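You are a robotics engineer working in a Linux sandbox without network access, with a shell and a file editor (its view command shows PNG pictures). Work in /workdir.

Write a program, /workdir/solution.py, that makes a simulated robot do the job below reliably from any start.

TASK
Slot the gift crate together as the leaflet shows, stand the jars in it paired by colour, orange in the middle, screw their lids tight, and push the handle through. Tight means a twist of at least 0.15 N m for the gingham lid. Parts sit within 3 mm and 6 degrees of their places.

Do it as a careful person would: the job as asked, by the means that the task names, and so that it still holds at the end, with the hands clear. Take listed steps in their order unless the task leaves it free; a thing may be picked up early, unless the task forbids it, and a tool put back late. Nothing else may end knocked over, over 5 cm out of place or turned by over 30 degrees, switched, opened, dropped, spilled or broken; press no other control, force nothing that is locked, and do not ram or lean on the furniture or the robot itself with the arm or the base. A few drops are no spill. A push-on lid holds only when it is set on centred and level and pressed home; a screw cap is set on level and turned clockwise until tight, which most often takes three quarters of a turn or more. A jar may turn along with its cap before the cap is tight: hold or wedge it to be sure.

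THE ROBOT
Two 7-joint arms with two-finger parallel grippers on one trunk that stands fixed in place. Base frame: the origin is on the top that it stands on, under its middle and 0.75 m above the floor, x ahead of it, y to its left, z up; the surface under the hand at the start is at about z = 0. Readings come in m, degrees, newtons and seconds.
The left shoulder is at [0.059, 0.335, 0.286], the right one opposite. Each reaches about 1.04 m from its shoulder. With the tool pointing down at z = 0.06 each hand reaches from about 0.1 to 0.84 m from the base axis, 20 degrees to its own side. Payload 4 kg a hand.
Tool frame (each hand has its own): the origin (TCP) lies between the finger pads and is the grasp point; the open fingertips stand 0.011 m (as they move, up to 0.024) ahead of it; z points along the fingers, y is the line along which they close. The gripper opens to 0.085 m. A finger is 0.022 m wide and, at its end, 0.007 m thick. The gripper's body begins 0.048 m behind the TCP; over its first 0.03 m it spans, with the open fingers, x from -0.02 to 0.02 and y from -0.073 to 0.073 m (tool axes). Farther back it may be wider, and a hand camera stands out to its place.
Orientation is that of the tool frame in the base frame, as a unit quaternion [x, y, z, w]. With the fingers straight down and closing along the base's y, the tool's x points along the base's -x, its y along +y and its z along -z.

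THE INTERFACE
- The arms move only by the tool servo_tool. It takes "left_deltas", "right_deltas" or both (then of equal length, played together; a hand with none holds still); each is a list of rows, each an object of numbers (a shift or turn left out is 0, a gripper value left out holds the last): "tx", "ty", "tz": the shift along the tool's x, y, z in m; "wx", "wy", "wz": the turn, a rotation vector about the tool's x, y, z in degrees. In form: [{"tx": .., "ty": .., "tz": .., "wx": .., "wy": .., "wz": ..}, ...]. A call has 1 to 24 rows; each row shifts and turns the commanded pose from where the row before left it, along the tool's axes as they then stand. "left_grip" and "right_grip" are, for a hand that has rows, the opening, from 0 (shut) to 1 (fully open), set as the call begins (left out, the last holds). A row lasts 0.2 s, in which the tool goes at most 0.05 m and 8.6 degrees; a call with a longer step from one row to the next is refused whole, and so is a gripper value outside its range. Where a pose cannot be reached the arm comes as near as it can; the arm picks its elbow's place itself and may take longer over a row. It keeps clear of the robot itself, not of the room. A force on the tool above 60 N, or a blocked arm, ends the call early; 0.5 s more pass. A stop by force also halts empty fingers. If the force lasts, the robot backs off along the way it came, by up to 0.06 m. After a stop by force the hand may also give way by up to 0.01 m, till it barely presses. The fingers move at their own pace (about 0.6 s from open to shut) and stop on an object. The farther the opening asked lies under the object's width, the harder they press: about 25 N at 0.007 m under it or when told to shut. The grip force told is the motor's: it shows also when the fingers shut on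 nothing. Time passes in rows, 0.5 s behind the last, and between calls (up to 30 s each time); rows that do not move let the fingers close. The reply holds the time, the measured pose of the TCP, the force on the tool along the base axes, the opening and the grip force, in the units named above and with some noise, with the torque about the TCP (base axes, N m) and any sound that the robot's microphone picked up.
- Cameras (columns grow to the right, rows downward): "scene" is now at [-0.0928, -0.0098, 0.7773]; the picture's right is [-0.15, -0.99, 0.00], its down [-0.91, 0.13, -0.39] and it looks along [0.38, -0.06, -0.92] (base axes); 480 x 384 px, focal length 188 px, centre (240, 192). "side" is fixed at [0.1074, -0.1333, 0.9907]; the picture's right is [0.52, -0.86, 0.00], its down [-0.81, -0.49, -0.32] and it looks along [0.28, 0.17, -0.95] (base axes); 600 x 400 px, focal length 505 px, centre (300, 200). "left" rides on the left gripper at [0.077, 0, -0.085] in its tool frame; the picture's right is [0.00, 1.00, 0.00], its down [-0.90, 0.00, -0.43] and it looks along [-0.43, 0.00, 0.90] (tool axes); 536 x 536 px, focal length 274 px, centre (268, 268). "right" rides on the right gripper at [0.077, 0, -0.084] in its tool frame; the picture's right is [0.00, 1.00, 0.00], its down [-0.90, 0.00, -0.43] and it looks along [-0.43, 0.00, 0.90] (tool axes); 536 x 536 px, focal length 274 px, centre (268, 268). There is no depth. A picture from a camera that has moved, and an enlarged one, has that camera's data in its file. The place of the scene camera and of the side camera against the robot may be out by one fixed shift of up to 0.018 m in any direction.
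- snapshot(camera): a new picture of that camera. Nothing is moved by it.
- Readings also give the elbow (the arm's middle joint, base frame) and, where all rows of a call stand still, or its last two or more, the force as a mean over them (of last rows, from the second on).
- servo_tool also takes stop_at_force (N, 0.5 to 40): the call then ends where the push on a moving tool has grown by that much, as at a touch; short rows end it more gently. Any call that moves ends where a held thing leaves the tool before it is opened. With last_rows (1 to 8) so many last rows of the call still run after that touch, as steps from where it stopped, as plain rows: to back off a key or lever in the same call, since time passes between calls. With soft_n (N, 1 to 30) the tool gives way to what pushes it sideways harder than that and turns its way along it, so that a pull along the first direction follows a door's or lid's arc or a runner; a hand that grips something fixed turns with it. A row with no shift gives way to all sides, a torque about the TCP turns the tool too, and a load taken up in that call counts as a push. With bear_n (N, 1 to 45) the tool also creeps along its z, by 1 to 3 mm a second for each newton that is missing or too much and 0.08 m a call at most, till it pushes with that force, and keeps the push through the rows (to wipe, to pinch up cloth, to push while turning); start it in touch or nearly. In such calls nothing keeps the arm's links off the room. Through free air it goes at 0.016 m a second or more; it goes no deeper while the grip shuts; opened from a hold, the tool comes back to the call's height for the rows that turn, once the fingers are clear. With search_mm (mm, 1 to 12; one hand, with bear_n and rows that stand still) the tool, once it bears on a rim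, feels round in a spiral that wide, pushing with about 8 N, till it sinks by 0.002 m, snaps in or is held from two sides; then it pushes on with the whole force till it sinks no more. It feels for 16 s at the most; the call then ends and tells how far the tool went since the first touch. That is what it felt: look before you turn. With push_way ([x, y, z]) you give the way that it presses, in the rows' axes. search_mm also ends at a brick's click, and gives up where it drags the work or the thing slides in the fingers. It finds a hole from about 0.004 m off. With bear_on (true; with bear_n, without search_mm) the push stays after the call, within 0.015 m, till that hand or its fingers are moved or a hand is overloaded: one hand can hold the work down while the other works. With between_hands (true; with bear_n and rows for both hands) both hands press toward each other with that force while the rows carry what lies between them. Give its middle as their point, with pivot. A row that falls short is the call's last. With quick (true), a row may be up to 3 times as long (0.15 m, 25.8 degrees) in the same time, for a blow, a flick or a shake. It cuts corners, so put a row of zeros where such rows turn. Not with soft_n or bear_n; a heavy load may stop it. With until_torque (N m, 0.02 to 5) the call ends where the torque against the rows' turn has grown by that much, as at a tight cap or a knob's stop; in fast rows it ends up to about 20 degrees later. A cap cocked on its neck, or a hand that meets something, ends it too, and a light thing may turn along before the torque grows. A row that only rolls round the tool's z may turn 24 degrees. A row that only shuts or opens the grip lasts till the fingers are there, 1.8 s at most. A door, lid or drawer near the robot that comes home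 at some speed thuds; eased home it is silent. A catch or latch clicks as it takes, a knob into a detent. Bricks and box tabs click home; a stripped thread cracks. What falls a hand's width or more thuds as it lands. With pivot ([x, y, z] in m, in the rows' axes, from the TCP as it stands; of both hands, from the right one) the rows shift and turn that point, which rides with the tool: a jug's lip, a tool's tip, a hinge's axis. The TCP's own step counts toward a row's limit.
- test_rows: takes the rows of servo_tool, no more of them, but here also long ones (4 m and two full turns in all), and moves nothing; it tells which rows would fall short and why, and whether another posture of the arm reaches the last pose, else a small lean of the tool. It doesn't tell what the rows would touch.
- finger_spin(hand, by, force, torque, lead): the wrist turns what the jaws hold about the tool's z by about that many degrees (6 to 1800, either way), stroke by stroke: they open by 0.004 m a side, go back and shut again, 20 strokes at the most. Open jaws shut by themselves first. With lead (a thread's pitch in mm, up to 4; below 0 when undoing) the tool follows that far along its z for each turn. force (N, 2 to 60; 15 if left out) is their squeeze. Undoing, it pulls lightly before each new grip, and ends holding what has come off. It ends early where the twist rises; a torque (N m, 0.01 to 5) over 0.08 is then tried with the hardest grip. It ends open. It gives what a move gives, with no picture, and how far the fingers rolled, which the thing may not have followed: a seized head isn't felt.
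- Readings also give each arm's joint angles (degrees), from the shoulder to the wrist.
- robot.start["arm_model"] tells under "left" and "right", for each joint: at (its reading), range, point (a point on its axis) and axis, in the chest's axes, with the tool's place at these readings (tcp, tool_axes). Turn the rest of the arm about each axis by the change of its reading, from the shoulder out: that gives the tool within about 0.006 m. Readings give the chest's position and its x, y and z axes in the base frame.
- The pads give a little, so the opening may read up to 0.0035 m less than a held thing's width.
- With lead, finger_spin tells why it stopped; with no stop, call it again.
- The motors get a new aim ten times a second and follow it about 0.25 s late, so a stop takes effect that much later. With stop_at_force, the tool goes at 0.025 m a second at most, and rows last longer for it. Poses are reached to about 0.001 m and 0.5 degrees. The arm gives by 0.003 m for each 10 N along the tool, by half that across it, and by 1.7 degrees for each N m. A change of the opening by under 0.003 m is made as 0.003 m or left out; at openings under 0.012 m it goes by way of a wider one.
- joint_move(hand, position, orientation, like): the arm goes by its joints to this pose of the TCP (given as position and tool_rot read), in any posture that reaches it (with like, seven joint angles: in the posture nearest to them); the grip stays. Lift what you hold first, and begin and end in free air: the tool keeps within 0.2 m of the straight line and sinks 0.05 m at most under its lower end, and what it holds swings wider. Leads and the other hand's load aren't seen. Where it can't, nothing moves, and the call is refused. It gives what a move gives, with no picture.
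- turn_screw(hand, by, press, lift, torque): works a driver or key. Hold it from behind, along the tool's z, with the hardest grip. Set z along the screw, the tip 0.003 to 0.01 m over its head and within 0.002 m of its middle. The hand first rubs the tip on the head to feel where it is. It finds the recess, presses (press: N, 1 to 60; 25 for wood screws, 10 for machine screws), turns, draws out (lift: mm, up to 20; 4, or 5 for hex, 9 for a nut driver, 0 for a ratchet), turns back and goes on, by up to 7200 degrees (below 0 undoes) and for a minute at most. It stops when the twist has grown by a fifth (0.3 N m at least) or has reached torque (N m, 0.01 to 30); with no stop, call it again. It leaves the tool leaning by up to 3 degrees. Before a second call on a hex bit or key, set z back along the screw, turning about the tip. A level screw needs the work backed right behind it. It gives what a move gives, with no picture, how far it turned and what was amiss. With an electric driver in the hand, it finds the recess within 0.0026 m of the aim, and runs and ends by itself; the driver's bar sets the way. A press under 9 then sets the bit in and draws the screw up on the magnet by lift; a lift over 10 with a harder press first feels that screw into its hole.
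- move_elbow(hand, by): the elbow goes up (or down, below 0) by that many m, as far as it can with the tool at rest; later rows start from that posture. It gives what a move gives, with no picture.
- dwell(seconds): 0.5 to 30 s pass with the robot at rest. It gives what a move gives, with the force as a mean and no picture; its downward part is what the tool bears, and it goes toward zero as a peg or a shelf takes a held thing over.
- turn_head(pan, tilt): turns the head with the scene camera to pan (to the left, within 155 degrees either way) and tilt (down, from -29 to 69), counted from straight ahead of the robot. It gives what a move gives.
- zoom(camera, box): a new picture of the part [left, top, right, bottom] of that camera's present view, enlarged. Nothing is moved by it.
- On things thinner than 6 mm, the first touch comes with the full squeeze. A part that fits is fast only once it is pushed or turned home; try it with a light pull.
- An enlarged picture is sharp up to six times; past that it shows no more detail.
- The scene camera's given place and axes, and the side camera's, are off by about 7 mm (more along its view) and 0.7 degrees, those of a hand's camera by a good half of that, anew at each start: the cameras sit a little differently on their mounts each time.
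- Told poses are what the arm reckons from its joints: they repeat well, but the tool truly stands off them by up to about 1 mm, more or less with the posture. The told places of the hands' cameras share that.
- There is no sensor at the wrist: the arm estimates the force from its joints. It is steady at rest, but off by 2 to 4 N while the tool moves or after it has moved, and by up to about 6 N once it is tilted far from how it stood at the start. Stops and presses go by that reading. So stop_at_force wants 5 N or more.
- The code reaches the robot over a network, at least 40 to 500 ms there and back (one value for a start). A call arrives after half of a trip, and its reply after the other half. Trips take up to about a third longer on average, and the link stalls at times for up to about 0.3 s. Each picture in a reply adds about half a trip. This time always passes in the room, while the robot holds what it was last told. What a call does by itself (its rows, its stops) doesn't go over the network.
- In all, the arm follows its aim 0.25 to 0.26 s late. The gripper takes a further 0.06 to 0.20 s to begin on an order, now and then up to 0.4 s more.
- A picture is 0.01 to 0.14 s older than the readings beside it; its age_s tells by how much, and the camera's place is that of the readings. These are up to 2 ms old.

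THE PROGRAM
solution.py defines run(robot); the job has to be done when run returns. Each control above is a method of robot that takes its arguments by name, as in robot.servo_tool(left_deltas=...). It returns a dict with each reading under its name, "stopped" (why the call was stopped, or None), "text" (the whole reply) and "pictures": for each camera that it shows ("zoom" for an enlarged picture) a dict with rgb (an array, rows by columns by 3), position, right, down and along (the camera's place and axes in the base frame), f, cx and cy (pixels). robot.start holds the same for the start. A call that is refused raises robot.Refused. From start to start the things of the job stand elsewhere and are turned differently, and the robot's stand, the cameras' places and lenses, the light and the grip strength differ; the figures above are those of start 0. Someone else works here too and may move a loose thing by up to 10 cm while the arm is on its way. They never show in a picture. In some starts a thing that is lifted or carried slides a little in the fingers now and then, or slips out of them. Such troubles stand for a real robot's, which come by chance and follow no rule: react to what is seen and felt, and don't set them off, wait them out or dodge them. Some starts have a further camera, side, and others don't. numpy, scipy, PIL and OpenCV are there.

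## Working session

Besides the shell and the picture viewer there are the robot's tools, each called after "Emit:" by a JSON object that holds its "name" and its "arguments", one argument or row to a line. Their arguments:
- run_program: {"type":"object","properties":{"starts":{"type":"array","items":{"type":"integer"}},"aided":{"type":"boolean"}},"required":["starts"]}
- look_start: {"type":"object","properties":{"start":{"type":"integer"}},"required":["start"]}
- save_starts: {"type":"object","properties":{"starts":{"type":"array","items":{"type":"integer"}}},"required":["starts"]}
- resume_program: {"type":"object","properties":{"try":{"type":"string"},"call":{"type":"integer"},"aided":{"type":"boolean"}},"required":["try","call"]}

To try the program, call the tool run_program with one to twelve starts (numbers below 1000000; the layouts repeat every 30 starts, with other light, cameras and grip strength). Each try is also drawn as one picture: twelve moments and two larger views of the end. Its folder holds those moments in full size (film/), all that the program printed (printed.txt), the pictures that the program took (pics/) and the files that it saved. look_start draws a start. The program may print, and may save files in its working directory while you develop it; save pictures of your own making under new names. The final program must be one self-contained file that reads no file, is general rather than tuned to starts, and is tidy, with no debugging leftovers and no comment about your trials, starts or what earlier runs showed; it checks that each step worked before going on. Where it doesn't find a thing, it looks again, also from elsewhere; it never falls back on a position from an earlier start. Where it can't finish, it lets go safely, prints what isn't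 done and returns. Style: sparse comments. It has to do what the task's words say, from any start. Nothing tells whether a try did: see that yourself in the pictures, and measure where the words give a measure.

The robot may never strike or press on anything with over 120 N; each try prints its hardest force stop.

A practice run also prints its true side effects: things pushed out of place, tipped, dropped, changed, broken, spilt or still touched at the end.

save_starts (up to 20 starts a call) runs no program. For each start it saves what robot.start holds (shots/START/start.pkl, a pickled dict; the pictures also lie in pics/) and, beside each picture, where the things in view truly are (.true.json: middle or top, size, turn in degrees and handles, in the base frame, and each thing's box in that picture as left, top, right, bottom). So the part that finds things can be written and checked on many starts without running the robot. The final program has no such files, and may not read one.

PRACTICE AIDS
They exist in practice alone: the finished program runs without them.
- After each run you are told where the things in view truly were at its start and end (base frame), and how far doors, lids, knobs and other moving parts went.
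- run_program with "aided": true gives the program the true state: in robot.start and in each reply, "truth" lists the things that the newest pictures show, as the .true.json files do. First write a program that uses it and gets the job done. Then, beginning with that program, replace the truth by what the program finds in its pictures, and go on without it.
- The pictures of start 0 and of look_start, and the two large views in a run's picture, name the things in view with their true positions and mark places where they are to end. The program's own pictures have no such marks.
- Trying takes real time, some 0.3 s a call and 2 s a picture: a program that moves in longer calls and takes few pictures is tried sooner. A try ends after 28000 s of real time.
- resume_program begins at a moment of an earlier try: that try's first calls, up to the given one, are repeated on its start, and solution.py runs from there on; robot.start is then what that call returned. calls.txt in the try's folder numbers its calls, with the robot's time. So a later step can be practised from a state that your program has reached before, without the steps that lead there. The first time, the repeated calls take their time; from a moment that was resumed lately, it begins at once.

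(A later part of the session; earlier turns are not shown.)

```bash
cd /workdir && sed -n 420,904p src/f_job.py
```

```text
        return [self.room.frame @ step.seat @ pose(R=turn) for turn in step.model.turns]

    def plan(self, step, thing, views=(), before=None):
        for _ in range(6):
            arm, grasp = Planner(self.room, thing, self.goals(step), views, self.failures, before).choose(self.arms)
            self.park(arm.other)
            goal = arm.stance_for(thing.T @ grasp.G)
            hover = self.hover(arm, goal, grasp.entry)
            if arm.can_follow([*self.route(arm, hover, grasp.entry), goal]):
                return arm, grasp, hover
            self.failures.append((arm, frame_of(goal)))
        raise Trouble(f'the {step.name} is out of reach')

    def fetch(self, step, attempt):
        """Take a part for this step, looking at it closely first."""
        thing = min(self.find(step), key=lambda thing: thing.tries + (thing.score < 0.62) - 4 * self.room.over_base(thing))
        thing.tries += 1
        arm, grasp, hover = self.plan(step, thing)
        views = []
        for _ in range(7):
            if not views or views[-1].mount is not arm.mount:
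                views = [self.view_of(arm, thing.place, hover[3] + np.r_[np.roll([70, -70, 110, -110, 35, -35], -attempt), 0])]
            elif len(views) > 1 and close_to(frame_of(hover), frame_of(arm.stance), 0.02, 16):
                break
            else:
                self.travel(arm, hover, grasp.entry)
                views.append(arm.look())
            before = thing.T
            if not self.room.track(thing, views[-3:]):
                self.lost = thing.place
                raise Trouble(f'the {step.name} is not where it was')
            compare('seen', thing)  # dbg
            if not close_to(before, thing.T, 0.012, 180):
                views = views[-1:]
            self.check_neighbours(thing, views)
            arm, grasp, hover = self.plan(step, thing, views, (arm, frame_of(hover)))
        else:
            raise Trouble(f'the {step.name} was not seen well enough')
        self.travel(arm, hover, grasp.entry)
        self.grip(arm, thing, grasp)
        if not self.room.threaded(thing):
            arm.move(arm.backed(0.03), step=0.01)
            arm.move(self.hover(arm, arm.backed(-0.03), grasp.width))
        return arm

    def check_neighbours(self, thing, views):
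        for other in list(self.room.things):
            if other.seat is None and other is not thing and np.linalg.norm(other.place - thing.place) < 0.16:
                if views[-1].sees(apply(other.T, other.model.corners), self.room.others(other)).mean() > 0.85 and len(views) == 1:
                    if not self.room.track(other, views):
                        trace('lost neighbour', other.model.name, other.place)  # dbg

    def grip(self, arm, thing, grasp):
        """Come in along the fingers and shut them on the thing."""
        goal, start = arm.stance_for(thing.T @ grasp.G), arm.stance
        blocked = all(arm.feel(goal, force=force) and np.linalg.norm(arm.tool[:3, 3] - goal[:3]) > 1.5 * MM for force in (7, 5.5))
        if not blocked:
            in_hand = inverse(grasp.G)
            in_hand[[0, 2], 3] = (inverse(arm.tool) @ thing.T)[[0, 2], 3]
            arm.shut()
            trace('grip', thing.model.name, arm.opening, grasp.width)  # dbg
            if -3.5 * MM < arm.opening - grasp.width < 2 * MM:
                arm.held, arm.grasp, arm.in_hand = thing, grasp, in_hand
                return
            arm.let_go(grasp.entry)
        self.failures.append((arm, frame_of(goal)))
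        arm.move(start, step=0.015)
        raise Trouble(f'the {thing.model.name} was not gripped')

    def check_grip(self, arm, view):
        """See how the thing sits in the fingers. Returns False if it may have slid and this camera can't tell how."""
        thing = arm.held
        compare('held before', thing)  # dbg
        free, axes = (3, 0.7, 2, 0.4, 5, 6 if thing.model in (JAR, LID) else 0.4), view.tool[:3, :3]
        if thing.model is LID:
            T, score = fit_checks(thing.T, [view], free, axes=axes, turns=[0])
        else:
            T, score = best_fit(thing.model, thing.T, [view], free, axes=axes, enough=0.6)
        compare('held %.2f' % score, Thing(thing.model, T))  # dbg
        kept = close_to(T, thing.T, 3 * MM, 5 if thing.model is JAR else 3)
        if score > 0.45 and (thing.model is LID or not kept):
            arm.in_hand, thing.T = inverse(view.tool) @ T, T
        return thing.model is LID or kept and score > 0.3

    def side_vantage(self, arm):
        """The free stance from which the other hand sees most of the held thing's face, or None."""
        thing, free = arm.held, arm.other
        points, around = apply(thing.T, thing.model.corners), self.room.others(thing) + [(hand(arm.opening), arm.tool)]

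        def merit(stance):
            eye = apply(frame_of(stance), free.camera[:3, 3])
            hidden = np.any([model.hides(apply(inverse(T), points), apply(inverse(T), eye), 0) for model, T in around], axis=0)
            return (1 - hidden.mean()) * abs(unit(eye - thing.place) @ arm.tool[:3, 1]) * min(free.yaw_room(stance) / 20, 1)

        stances = [free.aim(thing.place - UP * 0.015, distance, free.side * yaw, pitch, 6)
                   for yaw in range(210, 271, 15) for distance, pitch in ((0.28, -37), (0.28, -45), (0.33, -41))]
        return next((stance for stance in sorted(stances, key=merit, reverse=True) if free.reaches(stance) and not free.cramped(stance)
                     and self.clearance(free, stance) > 0.019 and free.can_follow(self.route(free, stance, None))), None)

    def sight(self, arm, own):
        """Have the free hand look at the held thing from the side, and note how it has slid in the fingers."""
        thing, free, stance = arm.held, arm.other, self.side_vantage(arm)
        trace('side vantage', stance)  # dbg
        if stance is None:
            return
        with suppress(Trouble):
            self.travel(free, stance)
            view = free.look()
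            frame = self.room.fit_crate([view])
            if frame is not None:
                view.move(self.room.frame @ inverse(frame))
            play = (4, 0.7, 4, 0.6, 5, 6 if thing.model is JAR else 0.6)
            T, score = max((best_fit(thing.model, shifted(thing.T, -UP * slid * MM), [own, view], play, self.room.others(thing),
                                     arm.tool[:3, :3], 0.6) for slid in (0, 6, 12, 18)), key=lambda found: found[1])
            compare('sighted %.2f' % score, Thing(thing.model, T))  # dbg
            if score > 0.5:
                arm.in_hand, thing.T = inverse(own.tool) @ T, T
        self.park(free)

    def meeting(self, giver, planner, second):
        """A pose of the held thing at which both hands can have it, facing each other across the middle; or None."""
        taker, first = giver.other, inverse(giver.in_hand)
        across = unit(first[:3, 2] - second.G[:3, 2]) * giver.side
        ahead = unit(np.cross(across, first[:3, 2] + second.G[:3, 2] - 0.01 * first[:3, 0]))
        turned = np.array([ahead, -across, np.cross(across, ahead)]) @ pose(-(first[:3, 3] + second.G[:3, 3]) / 2)[:3]
        lowest = 0.24 if angle_between(first[:3, 2], second.G[:3, 2]) < 135 else 0.28

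        def cost(T):
            return planner.effort(giver, T @ first, 115) + planner.effort(taker, T @ second.G, 115)

        poses = [pose([0.42, 0, lowest], rot('y', roll)) @ pose(turned[:, 3], turned[:, :3]) for roll in range(0, 360, 15)]
        for T in sorted((T for T in poses if cost(T) < np.inf), key=cost)[:8]:
            offer, take = giver.stance_for(T @ first), taker.stance_for(T @ second.G)
            if (giver.can_follow(self.route(giver, offer, None))
                    and taker.can_follow([*taker.arc(taker.stance, taker.backed(0.06, take)), take])):
                return T
        return None

    def hand_over(self, giver, planner):
        thing, taker, first = giver.held, giver.other, inverse(giver.in_hand)
        self.park(taker)
        if giver.wound_up(giver.park):
            self.park(giver)
        second = planner.partner(giver, giver.grasp, first, self.offers)[1]
        T = second and self.meeting(giver, planner, second)
        if T is None:
            self.put_down(giver)
            raise Trouble(f'the {thing.model.name} was set down for a new grip')
        self.offers.append(second)
        self.travel(giver, giver.stance_for(T @ first))
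        trace('meeting', giver.stance, taker.stance_for(thing.T @ second.G), giver.joints)  # dbg
        views = []
        for distance in (0.1, 0.06):
            stance = taker.backed(distance, taker.stance_for(thing.T @ second.G))
            if not views and isinstance(thing.model, Plate):
                stance = taker.aim(thing.place, 0.19, stance[3] - 25 * taker.side)
                stance = stance if self.clearance(taker, stance) > 0.015 else taker.backed(0.06, stance)
            elif not views:
                stance = max((stance + [0, 0, 0, roll, 0, 0] for roll in (-70, 70)), key=taker.yaw_room)
            self.travel(taker, stance, second.entry)
            views.append(taker.look())
            seen = self.room.measure(thing.model, thing.T, views, [thing], 0.72)
            compare('offered %.2f' % seen.score, seen); trace('moved by', apart(seen.T, thing.T), taker.joints)  # dbg
            if seen.score > 0.5:
                giver.in_hand, thing.T = inverse(giver.tool) @ seen.T, seen.T
                second = min((grasp for grasp in grasps(thing.model) if grasp.entry == second.entry and grasp.cost == second.cost),
                             key=lambda grasp: np.dot(apart(thing.T @ grasp.G, T @ self.offers[-1].G), (1000, 1)))
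        taker.move(taker.backed(0.055, taker.stance_for(thing.T @ second.G)))
        self.grip(taker, thing, second)
        self.offers.pop()
        giver.let_go(giver.grasp.release)
        giver.move(giver.backed(0.08), step=0.015)
        self.park(giver)
        return taker

    def put_down(self, arm):
        """Set what the hand holds on a bare part of the mat: a jar or lid upright if it can, else on the face that is lowest."""
        thing = arm.held
        if thing is None:
            return
        self.park(arm.other)
        middle = self.room.frame[:3, 3] + [0.06, 0.22 * arm.side, MAT]
        views = [self.view_of(arm, middle, arm.side * (yaw + np.array([0, 30, -30])), 0.32) for yaw in (60, 150)]
        self.check_grip(arm, views[-1])
        k = np.argmax(np.abs(thing.T[2, :3]))
        for top in [thing.T[:3, 2]] * (thing.model in (JAR, LID)) + [thing.T[:3, k] * np.sign(thing.T[2, k])]:
            goals = self.room.resting_places(thing, top, views, middle)
            goal = Planner(self.room, thing, goals, steepest=60).placing(arm, inverse(arm.in_hand), arm.grasp.entry)[1]
            if goal is not None:
                break
        else:
            raise Trouble(f'no room to set the {thing.model.name} down')
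        stance = arm.stance_for(goal @ inverse(arm.in_hand))
        self.travel(arm, stance + np.r_[UP * 0.03, 0, 0, 0])
        arm.feel(stance - np.r_[UP * 0.002, 0, 0, 0], force=5.5)
        arm.let_go(arm.grasp.entry)
        arm.move(self.hover(arm, arm.stance, arm.opening), step=0.02)

    # Putting in

    def carry_out(self, step):
        self.failures, self.offers = [], []
        for attempt in range(10):
            try:
                if attempt:
                    self.regroup(attempt)
                if step.thing is None:
                    arm = next((arm for arm in self.arms if arm.held), None) or self.fetch(step, attempt)
                    (self.thread_handle if step.model is HANDLE else self.fit_part)(arm, step)
                if step.model is LID:
                    self.tighten(step)
                elif step.model is HANDLE:
                    self.centre_handle(step)
                step.done = True
                return
            except (Trouble, self.robot.Refused) as trouble:
                print(f'{step.name}: {trouble}')
                trace('TROUBLE', trouble)  # dbg
                self.rise()
        raise Trouble(f'the {step.name} would not go in')

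    def rise(self):
        """After a mishap: draw both hands up, and forget a thing that has left the fingers."""
        for arm in self.arms:
            if arm.held and not arm.holds():
                self.lost = arm.held.place
                self.room.things.remove(arm.held)
                arm.held = None
            if arm.stance[2] < 0.25:
                if not arm.held:
                    arm.attempt(arm.stance, arm.stance, opening=max(arm.asked, arm.opening + 6 * MM * (arm.asked == 0)))
                arm.attempt(arm.backed(0.05), step=0.015)
                arm.attempt(np.r_[arm.stance[:2], max(arm.stance[2], 0.25), arm.stance[3:]], step=0.025)

    def regroup(self, attempt):
        """Have a free hand find the crate again from high up."""
        arm = min(self.arms, key=lambda arm: (arm.held is not None, arm.parked()))
        self.park(arm.other)
        self.find_crate(self.view_of(arm, self.room.frame[:3, 3], arm.side * (np.array([40, 90, 0]) + 30 * attempt), 0.36, high=5))
        if arm.other.held:
            self.park(arm)

    def fit_part(self, arm, step):
        """Put the held thing in its seat, let go and check it."""
        thing = arm.held
        planner = Planner(self.room, thing, self.goals(step))
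        if planner.goal(arm) is None:
            arm = self.hand_over(arm, planner)
        goal = planner.goal(arm)
        if goal is None:
            raise Trouble(f'no room for the hand at the {step.name}\'s seat')
        seat = inverse(self.room.frame) @ goal
        self.lower(arm, step, seat)
        arm.let_go(arm.grasp.release)
        arm.move(self.hover(arm, arm.stance, arm.opening), step=0.02)
        if not self.sits_in(arm, thing, seat):
            raise Trouble(f'the {step.name} is not in its place')
        self.adopt(step, thing)

    def adopt(self, step, thing):
        """Note that a thing is now part of the crate."""
        step.thing = thing
        if step.model is LID:
            step.turned = -wrap(heading(self.jar_under(step).seat[:3, 0]), 90)
        self.room.seat(thing, thing.T if step.model in (JAR, LID) else self.room.frame @ step.seat, step.seat[2, 3])

    def lower(self, arm, step, seat):
        """Bring the held thing over its seat, look, and set it in; where it catches, look again and try beside."""
        def stance(offset):
            return arm.stance_for(self.room.frame @ shifted(seat, offset[:3] * MM, rot('z', offset[3])) @ inverse(arm.in_hand))

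        def look(rise, doubt=False):
            self.travel(arm, stance(step.via[0] + [0, 0, rise, 0]))
            view = arm.look()
            doubt |= not self.check_grip(arm, view)
            self.find_crate(view)
            if doubt:
                self.sight(arm, view)
            return view

        def short(x, y, *path):
            """Press down at this offset. Returns how many mm too high the thing stops."""
            arm.feel(*path, stance(np.array([x, y, -2.5, 0])), force=5.5 if step.model is LID else 8)
            trace('lowered', x, y, arm.held.place[2] - (self.room.frame @ seat)[2, 3]); compare('lowered', arm.held)  # dbg
            return (arm.held.place[2] - (self.room.frame @ seat)[2, 3]) / MM

        def lid_on(high):
            """Feel for the neck from just above the rim: a lid that is partly on would pull its jar out if lifted."""
            for x, y, _ in (*ring(1.6, 0, 6)[[1, 4, 2, 5, 0, 3]], *ring(3.1, 0, 8), (0, 0, 0)):
                if 2.5 <= high < 4.3:
                    high = min(high, short(*apply(inverse(self.room.frame), arm.held.place)[:2] / MM - seat[:2, 3] / MM))
                if not 2.5 <= high < 7.5:
                    break
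                arm.move(arm.backed(4 * MM), *[stance(np.array([x, y, 9, 0]))] * 2, step=0.004)
                high = short(x, y)
            return high < 2.5

        for attempt, (x, y) in enumerate(((0, 0), (0, 0), (1.5, 0), (-1.5, 0), (0, 1.5), (0, -1.5))[:2 if step.model is LID else 6]):
            if step.model is LID:
                view = look(55)
                look(0)
                self.room.locate_jar(self.jar_under(step), [view], 3, 0)
                compare('jar', self.jar_under(step))  # dbg
                step.seat[:2, 3] = seat[:2, 3] = self.jar_under(step).seat[:2, 3]
            else:
                look(30, attempt > 0 or step.model is not JAR)
                look(0)
            path = [stance(offset + [x, y, 0, 0]) for offset in step.via]
            arm.move(path[0], path[0], step=0.01)
            high = short(x, y, *path[1:])
            if lid_on(high) if step.model is LID else high < (9 if step.model is JAR else 4):
                return
            arm.move(*[s for s in path[::-1] if s[2] > arm.stance[2]] or [path[0]], step=0.01)
        raise Trouble(f'the {arm.held.model.name} catches')

    def sits_in(self, arm, thing, seat):
        """Measure a part that was let go: a plate from two sides, and any part from more if that leaves doubt."""
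        arm.move(arm.stance)
        views = [arm.look()]
        for turn in (70, 110, None):
            self.find_crate(views[-1])
            if len(views) > 1 or not isinstance(thing.model, Plate):
                seen = self.room.measure_seated(thing, views)
                compare('placed %.2f' % seen.score, seen)  # dbg
                if seen.score > 0.5 and close_to(seen.T, self.room.frame @ seat, *{JAR: (4 * MM, 12), LID: (5 * MM, 12)}.get(thing.model, (3 * MM, 6))):
                    thing.T = seen.T
                    return True
            if turn:
                views.append(self.view_of(arm, thing.place, arm.stance[3] + np.array([turn, -turn, 180 - turn, turn - 180]), pitch=8))
        thing.T = self.room.measure(thing.model, thing.T, views, [thing], 0.72).T
        return False

    # Lids

    def jar_under(self, step):
        return min((s.thing for s in self.steps if s.model is JAR), key=lambda jar: np.linalg.norm(jar.seat[:2, 3] - step.seat[:2, 3]))

    def stroke_range(self, arm, lid, jar):
        """The widest yaws between which the open hand can sweep round a lid with the lid in view."""
        place, top = lid.place + UP * (tip_reach(LID_WIDTH) - 1 * MM), lid.place + UP * LID.height / 2
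        around = self.room.nearby(LID, lid.T, [lid, jar], 0.1)

        def fits(yaw):
            tool = pose(place, facing(yaw))
            eye = apply(tool, arm.camera[:3, 3])
            return arm.reaches(np.r_[place, yaw, 0, 0], 0) and all(
                gap(hand(LID_RELEASE), tool, model, T, 1 * MM) > 0.3 * MM
                and not model.hides(apply(inverse(T), [top]), apply(inverse(T), eye), 2 * MM)[0] for model, T in around)

        yaws = heading(place - arm.shoulder) + arm.side * 160 + np.arange(-150, 151, 3)
        spans = np.flatnonzero(np.diff(np.r_[0, [fits(yaw) for yaw in yaws], 0])).reshape(-1, 2)
        trace('spans', arm.name, [(yaws[a].round(), yaws[b - 1].round()) for a, b in spans])  # dbg
        if not len(spans):
            return 0.0, 0.0
        first, last = max(spans, key=lambda span: min(span[1] - span[0], 23) - abs(span.mean() - 50) / 100)
        middle, half = (yaws[first] + yaws[last - 1]) / 2, min((yaws[last - 1] - yaws[first]) / 2 - 2, 31)
        return middle - half, middle + half

    def view_lid(self, arm, step):
        """Look at a lid on its jar. Returns by how many degrees the jar stands askew in its cell."""
        lid, jar, view = step.thing, self.jar_under(step), arm.look()
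        self.find_crate(view)
        seen = self.room.measure_lid(lid, [view])
        compare('lid on %.2f' % seen.score, seen)  # dbg
        if seen.score > 0.6:
            step.turned -= wrap(heading(seen.T[:3, 0]) - heading(lid.T[:3, 0]))
            self.room.seat(lid, seen.T, lid.seat[2, 3])
        self.room.seat(jar, pose(lid.place, jar.T[:3, :3]), jar.seat[2, 3])
        self.room.locate_jar(jar, [view], 1, 24)
        compare('jar skew %.1f threaded %.1f' % (wrap(heading(jar.seat[:3, 0]), 90), step.turned + wrap(heading(jar.seat[:3, 0]), 90)), jar)  # dbg
        return wrap(heading(jar.seat[:3, 0]), 90)

    def tighten(self, step):
        """Screw a lid tight, which wedges its jar in the cell, and then turn the jar square again."""
        ranges = {arm: self.stroke_range(arm, step.thing, self.jar_under(step)) for arm in self.arms}
        arm = max(self.arms, key=lambda arm: np.ptp(ranges[arm]) + 12 * (not arm.parked()))
        if np.ptp(ranges[arm]) < 18:
            raise Trouble('no room to turn the lid')
        self.park(arm.other)
        strokes = Strokes(self.room, arm, step, *ranges[arm])
        self.travel(arm, strokes.above(strokes.high, 0.045), LID_WIDTH + 0.009)
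        for _ in range(5):
            skew = self.view_lid(arm, step)
            if step.stalls < 1 + (step.turned + skew < THREAD - 5):
                strokes.take_hold(strokes.high)
                strokes.screw()
                skew = np.clip(THREAD - 1 - step.turned, -36, -15)
            elif abs(skew) > 4:
                strokes.take_hold(strokes.high if skew > 0 else strokes.low)
            else:
                return
            strokes.turn(-skew)
            strokes.leave()
        raise Trouble('the jar does not stand square')

    # Handle

    def thread_handle(self, arm, step):
        goals, begun = self.goals(step), self.room.threaded(arm.held)
        goal = min(goals, key=lambda T: np.dot(apart(T, arm.held.T), (100, 1))) if begun else Planner(self.room, arm.held, goals).goal(arm)
        if goal is None:
            self.put_down(arm)
            raise Trouble('the handle was set down for a new grip')
        threading = Threading(self, arm, inverse(self.room.frame) @ goal)
        if not begun:
            self.travel(arm, threading.stance(0.2, 0.05))
            self.check_grip(arm, arm.look())
            self.travel(arm, threading.stance(0.188))
        try:
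            threading.pass_holes()
        except Trouble:
            threading.draw_out()
            raise
        step.thing, arm.held.seat = arm.held, threading.seat
        arm.let_go(arm.grasp.entry)
        arm.move(self.hover(arm, arm.stance, arm.opening), step=0.02)

    def centre_handle(self, step):
        """Slide the handle, by the end that stands out, till it stands out alike at both ends."""
        handle = step.thing
        arm = next((arm for arm in self.arms if not arm.parked()), self.arms[1])
        self.park(arm.other)
        for _ in range(5):
            yaw = heading(self.room.frame[:3, 0])
            view = self.view_of(arm, (self.room.frame @ step.seat)[:3, 3], [yaw, yaw + 180], 0.2, -10, 5)
            self.find_crate(view)
            ends = self.room.nearby(HANDLE, handle.T, [handle])
            T, score = best_fit(HANDLE, handle.T, [view], (1, 1, 4, 0.5, 0.5, 0), ends, handle.T[:3, :3], 0.85)
            compare('handle in %.2f' % score, Thing(HANDLE, T))  # dbg
            offset = handle.seat[1, 3] = apply(inverse(self.room.frame), T[:3, 3])[1]
            if score < 0.5 or abs(offset) > 17 * MM:
                step.thing = handle.seat = None
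                raise Trouble('the handle is not seen in both holes')
            if abs(offset) < 1.2 * MM:
                return
            side = np.sign(offset) if abs(offset) > 4 * MM else arm.side
            if side != arm.side:
                self.park(arm)
                arm = arm.other
                self.find_crate(self.view_of(arm, handle.place, [yaw, yaw + 180], 0.2, -10, 5))
            start, goal = (arm.stance_for(self.room.frame @ step.seat @ pose([0, side * 0.1025 + y, tip_reach(0.012) - 0.009], facing(90 * side)))
                           for y in (side * max(side * offset, 0), side * max(-side * offset, 0)))
            self.travel(arm, arm.backed(0.05, start), 0.026)
            if not arm.feel(start):
                arm.shut()
                arm.feel(goal, force=10)
                handle.seat[1, 3] = 0
            arm.let_go(0.026)
            arm.move(arm.backed(0.05), step=0.02)
        raise Trouble('the handle does not stay in the middle')

    # The end

    def inspect(self):
        """Look the crate over; a step whose part is not seen in its place counts as not done. Jars hide under their lids."""
        doubts = [step for step in self.steps if step.model is not JAR]
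        for turn in (0, 45):
            views = self.look_about(self.room.frame[:3, 3], turn, slanted=turn > 0) if doubts else []
            if views and self.room.track_crate(views[:3]):
                for step in list(doubts):
                    seen = self.room.measure(step.model, step.thing.T, views, [step.thing])
                    compare('final %.2f' % seen.score, seen)  # dbg
                    if seen.score > 0.45 and np.linalg.norm(seen.place - step.thing.place) < 4 * MM:
                        doubts.remove(step)
        for step in doubts:
            step.done = False

    def withdraw(self):
        """Put down what is held and take both hands away."""
        for arm in self.arms:
            for act in (self.put_down, self.park):
                with suppress(Trouble, self.robot.Refused):
                    act(arm)


def run(robot):
    job = Job(robot)
    try:
        job.work()
    except (Trouble, robot.Refused) as trouble:
        print('Stopped:', trouble)
    job.withdraw()
    left = [step.name for step in job.steps if not step.done]
    print('Not done: ' + ', '.join(left) if left else 'The crate is packed.')
    finish(job)  # dbg
```

```bash
cd /workdir && sed -n 215,547p src/c_find.py
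```

```text
        """Turns of the model, each with the shifts that lay one of its edges on a line."""
        axes = {HANDLE: [UP], END: unit(np.array([(1, 0, 0), (-34.2, 0, 55), (34.2, 0, -55)]))}.get(model, [np.eye(3)[0]])
        rolls = {END: 60, HANDLE: 1}.get(model, 30)
        for (middle, way, view), axis, roll in product(self.lines(0.03 if model is JAR else 2 * model.reach, 12 if model is END else 24), axes, range(rolls)):
            T = pose(middle, spin(way * 2 * np.pi * roll / rolls) @ swing(axis, way))
            points, halves = model.edges(view, T)[:2]
            parallel = np.abs(unit(halves) @ way) > 0.995
            if parallel.any():
                yield T, middle - np.vstack([points[parallel] + halves[parallel] * part for part in (-0.7, 0.7)])

    def by_colour(self):
        """Turns of a lid, each with shifts, round the places that look red from all sides."""
        span = np.arange(-self.half, self.half, 4 * MM)
        grid = np.stack(np.meshgrid(span + self.centre[0], span + self.centre[1], np.arange(0.008, 0.1, 0.006)), -1)
        red, places = 0, []
        for view in self.views:
            mask = view.layer(reddish)[..., 0] * view.uncovered
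            for thing in self.known:
                if thing.model is LID or thing.jam == 'cherry':
                    cv2.fillConvexPoly(mask, cv2.convexHull(view.project(apply(thing.T, thing.model.corners)).astype(np.int32)), 0.1)
            red = red + np.sqrt(np.abs(sample(cv2.GaussianBlur(mask, (0, 0), 9), view.project(grid))[..., 0]))
        for _ in range(4):
            places.append(grid.reshape(-1, 3)[red.argmax()])
            red[np.linalg.norm((grid - places[-1]) * [1, 1, 0.7], axis=-1) < 0.02] = 0
        axes = [rot('z', yaw) @ rot('y', tilt) for tilt in range(0, 181, 15) for yaw in np.arange(0, 360, 360 / (1 + int(23 * np.sin(np.radians(tilt)))))]
        return ((pose(place, R), box(*[np.arange(-9, 10, 3) * MM] * 3)) for place in places for R in axes)

    def guesses(self, model, count):
        ranked = []
        for T, shifts in self.by_colour() if model is LID else self.by_lines(model):
            shifts = shifts[shifts[:, 2] + apply(T, model.corners)[:, 2].min() > -4 * MM]
            if len(shifts):
                edges = [(view, *looks_of(model, T, [view]).edges(view, T)[:2]) for view in best_views(self.views, T[None, :3, 3], 4)]
                merit = np.hstack([self.along(view, points[::2] + shifts[:, None], halves[::2]) for view, points, halves in edges]).mean(1)
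                ranked.append((merit.max(), shifted(T, shifts[merit.argmax()])))
        kept = []
        for merit, T in sorted(ranked, key=lambda entry: -entry[0]):
            if len(kept) < count and not any(map(Thing(model, T).overlaps, self.known)) and not any(
                    close_to(T @ pose(R=turn), other, 5 * MM, 20) for other in kept for turn in model.turns):
                kept.append(T)
        return kept


class Room:
    """What is known of the table: the tray, the leaflet, the crate's frame and the things."""

    def __init__(self, views, base):
        self.frame = pose([*base[:2, 3], 0], rot('z', wrap(heading(base[:3, 0]) - 90, 180)))
        self.things = [Thing(BASE, base)]
        self.things[0].seat = base_pose(0, 0, 90)
        self.centre, self.half = np.r_[base[0, 3] + 0.05, base[1, 3]], np.array([0.3, 0.46])
        chart = Chart(views, self.centre, self.half + [0.08, 0], lambda _: MAT, 3 * MM)
        outline = largest_patch(chart.mean(BLUE)[..., 0] > 0.45)
        if outline is None:
            raise Trouble('the tray is not to be seen')
        middle, size, angle = cv2.minAreaRect((chart.low + outline * chart.cell).astype(np.float32))
        self.tray, self.tray_half = pose([*middle, 0], rot('z', angle)), (np.array(size) + chart.cell) / 2 + 7 * MM
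        self.leaflet = self.find_leaflet(views)
        self.fixtures = [Thing(Solid([box((-1, 1), (-1, 1), (-0.1, 0))]), np.eye(4)),
                         Thing(Solid([box(*np.outer(self.tray_half, (-1, 1)), (-0.1, MAT - 0.5 * MM))]), self.tray)]
        self.fixtures += [self.leaflet] if self.leaflet else []

    def find_leaflet(self, views):
        chart = Chart(views, self.centre + [0.22, 0], (0.14, 0.38), lambda _: 0.0, 2 * MM)
        white = (chart.mean(WHITE)[..., 0] > 0.4) & (self.beyond_tray(chart.points) > 0)
        outline = largest_patch(cv2.morphologyEx(white.astype(np.uint8), cv2.MORPH_OPEN, np.ones((2, 2))))
        if outline is None or np.ptp(outline[:, 1]) * chart.cell < 0.15:
            return None
        points = chart.low + outline * chart.cell
        depths = [(points @ rot('z', yaw)[:2, :2], yaw) for yaw in np.arange(-25, 25, 0.5)]
        local, yaw = max(depths, key=lambda entry: np.sum(entry[0][:, 0] < np.percentile(entry[0][:, 0], 2) + 3 * MM))
        front = np.percentile(local[:, 0], 2)
        foot = local[local[:, 0] < front + 0.012, 1]
        tent = [(x, y, z) for y in (foot.min(), foot.max()) for x, z in ((front, 0), (front + 0.115, 0.28), (front + 0.25, 0))]
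        return Thing(Solid([tent]), pose(R=rot('z', yaw)))

    def beyond_tray(self, points):
        local = (points[..., :2] - self.tray[:2, 3]) @ self.tray[:2, :2]
        return (np.abs(local) - self.tray_half).max(-1)

    def floor(self, points, ease=0.012):
        return MAT * np.clip(0.5 - self.beyond_tray(points) / (2 * ease), 0, 1)

    def over_base(self, thing):
        return BASE.distance(apply(inverse(self.things[0].T), [[*thing.place[:2], MAT + 6 * MM]]))[0] < 0

    def threaded(self, thing):
        """True for a handle that passes through a hole."""
        holes = [apply(end.T, END.hole) for end in self.things if end.model is END and end.seat is not None]
        return thing.model is HANDLE and HANDLE.distance(apply(inverse(thing.T), holes)).min() < -1 * MM

    def others(self, *but):
        return [(thing.model, thing.T) for thing in self.things if thing not in but]

    def guesses(self, model, lying, whole, views, centre, half, known):
        """Poses worth testing; each entry lists the turns that one place may have."""
        def chart(height, cell=1.5 * MM):
            return Chart(views, centre, half, lambda points: self.floor(points) + height, cell, () if whole else known)

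        def at(place, height, yaws, R=np.eye(3)):
            return [pose([*place[:2], self.floor(place) + height], rot('z', yaw) @ R) for yaw in yaws]

        def patches(chart, tint, radius, count):
            return chart.peaks(cv2.GaussianBlur(chart.mean(tint), (0, 0), radius / chart.cell), 0.018, count)

        def bars(height, length, width, count, R, under=0.0):
            return [[shifted(at(place, height - under, [yaw], R)[0], rot('z', yaw)[:, 0] * slide * MM) for slide in slides]
                    for place, yaw in chart(height).rectangles(length, width, count * (2 - whole), whole)]

        many, slides = 12 if np.prod(half) > 0.03 else 5, [0] if whole else range(-18, 19, 6)
        if model is JAR:
            tops = chart(47.4 * MM)
            return [at(p, 26 * MM, range(0, 90, 10)) for p in tops.peaks(tops.discs(16.4 * MM), 0.018, many + 2)]
        if model is LID:
            return [at(p, 5.5 * MM, [0]) for p in patches(chart(8 * MM, 2 * MM), reddish, 0.011, 2 * many)]
        if model is HANDLE:
            return bars((14 * MM, 6 * MM)[lying], HANDLE.height, 12 * MM, many // 2, rot('y', 90))
        if model is END and not lying:
            return [at(p, 63 * MM, range(0, 180, 8)) for z in (0.118, 0.09)
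                    for p in patches(chart(z, 2 * MM), GREEN, 0.006, many // 2)]
        if model is END:
            return [[T @ pose([0, 0, 0.014]) for T in at(p, 4 * MM, range(0, 360, 8), rot('x', 90))]
                    for p in patches(chart(8 * MM, 3 * MM), GREEN, 0.03, 3)]
        if lying:
            return [[T @ pose(R=rot('y', turn)) for T in poses] for turn in (0, 180)
                    for poses in bars(8 * MM, model.length, model.height, many // 2, rot('x', 90), 4 * MM)]
        return bars(model.height, model.length, 8 * MM, many, np.eye(3), model.height / 2)

    def nearby(self, model, T, but, within=0.04):
        return [(m, P) for m, P in self.others(*but) if np.linalg.norm(P[:2, 3] - T[:2, 3]) < m.reach + model.reach + within]

    def measure(self, model, T, views, but=(), enough=0.0, count=4):
        """Fit a model near a pose, on the views that show it best."""
        views, near = best_views(views, apply(T, model.corners[::3]), count), self.nearby(model, T, but)
        thing = Thing(model, *best_fit(looks_of(model, T, views), T, views, (4.5, 4.5, 4.5, 8, 8, 8), near, T[:3, :3], enough))
        if looks_of(model, T, views) is LID and thing.score > 0.25:
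            thing.T, thing.score = fit_checks(thing.T, views, (3, 3, 4, 10, 10, 3), near)
        if model is HANDLE:
            thing.T = x_up(thing.T)
        else:
            self.settle(thing, views, near)
        self.judge(thing, views)
        return thing

    def measure_lid(self, lid, views):
        """Measure a lid whose pose, with its turn, is nearly known."""
        near = self.nearby(LID, lid.T, [lid])
        return Thing(LID, *max((fit_checks(shifted(lid.T, beside), views, (2, 2, 2.5, 6, 6, 3), near, turns=[0])
                                for beside in [0, *ring(4.5 * MM, 0, 6)]), key=lambda found: found[1]))

    def measure_seated(self, thing, views):
        """Measure a part that is thought to stand level in the crate."""
        if thing.model is LID:
            return self.measure_lid(thing, views)
        level = shifted(thing.T, 0, swing(thing.T[:3, 2], UP))
        level[2, 3] = self.frame[2, 3] + {END: 73, SIDE: 40, JAR: 47}.get(thing.model, 36) * MM
        return Thing(thing.model, *best_fit(thing.model, level, views, (2, 2, 0, 0, 0, 4), self.nearby(thing.model, level, [thing]), enough=0.7))

    def seat(self, thing, T, height):
        """Make a thing part of the crate, level at this height."""
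        seen = inverse(self.frame) @ T
        thing.seat = pose([*seen[:2, 3], height], rot('z', heading(seen[:3, 0])))
        thing.T = self.frame @ thing.seat

    def locate_jar(self, jar, views, shift, turn):
        """Measure a jar in its cell, where it may be off by so many mm and degrees."""
        starts = [shifted(jar.T, beside, rot('z', yaw)) for beside in [0, *ring(shift * MM, 0, 6 * (shift > 2))]
                  for yaw in np.arange(-turn, turn + 1, 8)]
        T, score = max((fit(JAR, start, views, (shift, shift, 0, 0, 0, 6), (4, 3, 2, 1.5, 1.5), self.nearby(JAR, jar.T, [jar]))
                        for start in starts), key=lambda found: found[1])
        trace('locate jar', score)  # dbg
        if score > 0.55:
            self.seat(jar, T, jar.seat[2, 3])

    def settle(self, thing, views, near):
        """Rest a thing level on what is under it, if the pictures agree."""
        k = np.argmax(np.abs(thing.T[2, :3]))
        axis = thing.T[:3, k] * np.sign(thing.T[2, k])
        z = MAT * (self.beyond_tray(thing.place) < 0) + BASE.thickness * self.over_base(thing) + np.ptp(thing.model.corners[:, k]) / 2
        if abs(thing.place[2] - z) < 0.008 and angle_between(axis, UP) < 10 and thing.score > 0.4:
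            level = shifted(lowered(thing.T, z, views), 0, swing(axis, UP))
            model = GINGHAM if looks_of(thing.model, level, views) is LID else looks_of(thing.model, level, views)
            T, score = max((fit(model, shifted(level, beside), views, (3, 3, 0, 0, 0, 6), (3, 2, 1.5, 1.5), near)
                            for beside in [0, *ring(2.5 * MM, 0, 4 * (model is JAR))]), key=lambda found: found[1])
            if score > thing.score - (0.1 if isinstance(model, Plate) else 0.25):
                thing.T, thing.score = T, max(score, thing.score)

    def search(self, model, views, count, centre=None, half=None, but=(), thorough=True):
        """Look for so many more things of this kind than the room holds. Returns the best fits, with some doubtful ones."""
        centre, half = (self.centre, self.half) if centre is None else (centre, np.array([half, half]))
        known = [thing for thing in self.things if thing not in but]
        tried = []
        for lying, whole in ((0, True), (1, True), (0, False), (1, False))[:{JAR: 1, LID: 1, END: 2}.get(model, 2 + 2 * thorough)]:
            fresh = []
            for poses in self.guesses(model, lying, whole, views, centre, half, known + distinct(tried, known, 0.7, count) + self.fixtures[2:]):
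                guess = Thing(model, poses[0])
                if not any(guess.overlaps(thing) for thing in known if thing.model is not BASE):
                    if len(poses) > 1:
                        best = best_views(views, apply(guess.T, model.corners[::3]), 3)
                        guess.T = max(poses, key=lambda T: fit(model, T, best, (4, 4, 1, 1, 1, 3), reach=(4,))[1])
                    fresh.append(self.measure(model, guess.T, views, but))
            tried += [thing if thing.score > 0.72 else self.measure(model, thing.T, views, but, 0.72)
                      for thing in distinct(fresh, known, 0.25, count + 1)]
            if len(distinct(tried, known, 0.7, count)) == count:
                break
        LOG.extend((model.name, 0, t.place.round(3), round(t.score, 2), t.jam, t.T) for t in tried)  # dbg
        return distinct(tried, known, 0.3, count + 2)

    def rummage(self, model, views, centre, half=0.2):
        """The best fits for a thing that may have tumbled near a place."""
        guesses = Rummage(self, views, centre[:2], half, self.things).guesses(model, 14)
        found = distinct([self.measure(model, T, views, count=7) for T in guesses], self.things, 0.25, 4)
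        return distinct([self.measure(model, thing.T, views, (), 0.72, 7) for thing in found], self.things, 0.3, 4)

    def track(self, thing, views):
        """Measure a loose thing again, or find it nearby if it was moved. Forgets a thing that isn't found."""
        seen = self.measure(thing.model, thing.T, views, [thing], 0.72)
        if seen.score < SURE or seen.jam != thing.jam:
            found = self.search(thing.model, views[-1:], 2, thing.place[:2], 0.16, [thing])
            seen = next((other for other in found if other.score > SURE and other.jam == thing.jam), None)
        if seen:
            thing.T, thing.score = seen.T, seen.score
        else:
            self.things.remove(thing)
        return seen is not None

    def fit_crate(self, views):
        """The crate's frame as these views show it, or None."""
        crate = Crate([thing for thing in self.things if thing.seat is not None and isinstance(thing.model, Plate)])

        def fit_from(place, yaw):
            return fit(crate, pose([*place[:2], 0], rot('z', yaw)), views, (4, 4, 1.5, 0.2, 0.2, 2), (8, 5, 3, 2, 1.5, 1.5),
                       self.others(*crate.parts))

        yaw = heading(self.frame[:3, 0])
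        frame, score = fit_from(self.frame[:2, 3], yaw)
        if score < 0.6:
            chart = Chart(views, self.frame[:2, 3], (0.24, 0.24), lambda _: MAT + BASE.thickness, 2 * MM)
            starts = [(place, yaw + wrap(turn - 90 - yaw, 180)) for place, turn in chart.rectangles(BASE.length, BASE.height, 4)]
            near = [(self.frame[:3, 3] + [x, y, 0], yaw + turn) for x in np.arange(-4, 5) * 0.004 for y in np.arange(-4, 5) * 0.004
                    for turn in (-7.5, -5, -2.5, 0, 2.5, 5, 7.5)]
            starts += crate.likeliest(views, self.frame, near, self.others(*crate.parts), 6)
            frame, score = max([(frame, score)] + [fit_from(*start) for start in starts], key=lambda found: found[1])
        trace('crate', score, frame)  # dbg
        return frame if score > 0.45 else None

    def track_crate(self, views):
        frame = self.fit_crate(views)
        if frame is None:
            return False
        self.frame = lowered(frame, 0.0, views)
        for thing in self.things:
            if thing.seat is not None:
                thing.T = self.frame @ thing.seat
        return True

    def resting_places(self, thing, top, views, middle):
        """Poses for a thing, with what now faces top turned up, where these views show most bare mat round it."""
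        R = swing(top, UP) @ thing.T[:3, :3]
        chart = Chart(views, middle, (0.16, 0.18), lambda _: MAT, 3 * MM)
        bare = cv2.distanceTransform(np.pad(chart.mean(BLUE)[..., 0] > 0.3, 1).astype(np.uint8), cv2.DIST_L2, 3)[1:-1, 1:-1] * chart.cell
        poses = [pose(place - UP * (thing.model.corners @ R[2]).min(), rot('z', yaw) @ R)
                 for place in chart.peaks(bare, 0.03, 5) for yaw in range(0, 360, 30)]
        room = [sample(bare, (apply(T, thing.model.skin)[:, :2] - chart.low)[:, ::-1] / chart.cell).min() for T in poses]
        return [T for T, space in zip(poses, room) if space >= 0.6 * max(room)]

    def unswept(self, points, views):
        """The share of these points that stand over the mat and that no view shows to be clear, as beside a rack."""
        doubtful = (self.beyond_tray(points) < -0.012) & (points[:, 2] < MAT + 0.014)
        for view in views:
            doubtful &= ~(view.sees(points) & (sample(view.layer(BLUE), view.project(points))[:, 0] > 0.5))
        return doubtful.mean()

    def share(self, tint, points, views):
        values = [(sample(view.layer(tint), view.project(points[seen])).mean(), seen.mean() * view.sharpness(points[0]) ** 2)
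                  for view in views for seen in [view.sees(points)] if seen.any()]
        return np.average([v for v, _ in values], weights=[w for _, w in values]) if values else 0.0

    def judge(self, thing, views):
        """Mark down a fit whose colours are wrong or that stands where nothing can."""
        if self.leaflet and self.leaflet.model.distance(apply(inverse(self.leaflet.T), thing.place[None]))[0] < 0:
            thing.score = 0.0
        length = np.diag(np.ptp(thing.model.corners, axis=0))[2 * (thing.model is HANDLE)]
        spine = apply(thing.T, np.outer(np.linspace(-0.46, 0.46, 16), length))
        if self.beyond_tray(thing.place) > 0.04 and thing.place[2] < 0.08:
            plain = spine if isinstance(thing.model, Plate) else ring(0.035, 0, 16) + thing.place * [1, 1, 0.3]
            thing.score *= np.clip(3.7 - 4 * self.share(VIVID, plain, views), 0, 1)
        if thing.model is JAR:
            top = apply(thing.T, np.vstack([ring(r, 0.022 if thing.T[2, 2] > 0.7 else -0.015, 8) for r in (0.006, 0.012)]))
            shares = {jam: self.share(mask, top, views) for jam, mask in JAMS.items()}
            thing.jam = max(shares, key=shares.get)
            thing.score *= min(1, shares[thing.jam] / 0.3)
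        elif thing.model is END:
            thing.score *= min(1, self.share(GREEN, apply(thing.T, box((-0.02, 0, 0.02), (0,), (-0.03, 0, 0.03))), views) / 0.6)
        elif looks_of(thing.model, thing.T, views) is HOLLOW:
            inside = apply(thing.T, ring(0.008, 0, 12))
            thing.score *= min(1.2 - self.share(chequered, inside, views), 1.25 * self.share(reddish, inside, views), 1)
        elif thing.model is not LID:
            thing.score *= np.clip(1.2 - 2.5 * self.share(FELT, spine, views), 0, 1)


def looks_of(model, T, views):
    """The model to fit. A lid whose top is turned away is known by its mouth."""
    return HOLLOW if model is LID and max(unit(view.eye - T[:3, 3]) @ T[:3, 2] for view in views) < 0.55 else model


def distinct(things, known, least, most):
    """The best few fits that overlap neither each other nor a known thing."""
    kept = []
    for thing in sorted(things, key=lambda thing: -thing.score):
        if thing.score > least and len(kept) < most and not any(map(thing.overlaps, known + kept)):
            kept.append(thing)
    return kept


def lowered(T, z, views):
    """A pose moved along the line of sight to a known height."""
    sight = T[:3, 3] - np.mean([view.eye for view in views], axis=0)
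    return shifted(T, sight * (z - T[2, 3]) / sight[2])


def best_views(views, points, count):
    """The views of one camera that show these points best."""
    merit = {view: view.sharpness(points.mean(0)) * view.sees(points).mean() for view in views}
    ranked = sorted(views, key=merit.get, reverse=True)
    return max(([view for view in ranked if view.mount is mount][:count] for mount in {view.mount for view in views}),
               key=lambda chosen: sum(merit[view] for view in chosen))


def largest_patch(mask):
    outlines = cv2.findContours(mask.astype(np.uint8), cv2.RETR_EXTERNAL, cv2.CHAIN_APPROX_NONE)[0]
    return max(outlines, key=cv2.contourArea)[:, 0, ::-1] if outlines else None
LOG = []  # dbg
```

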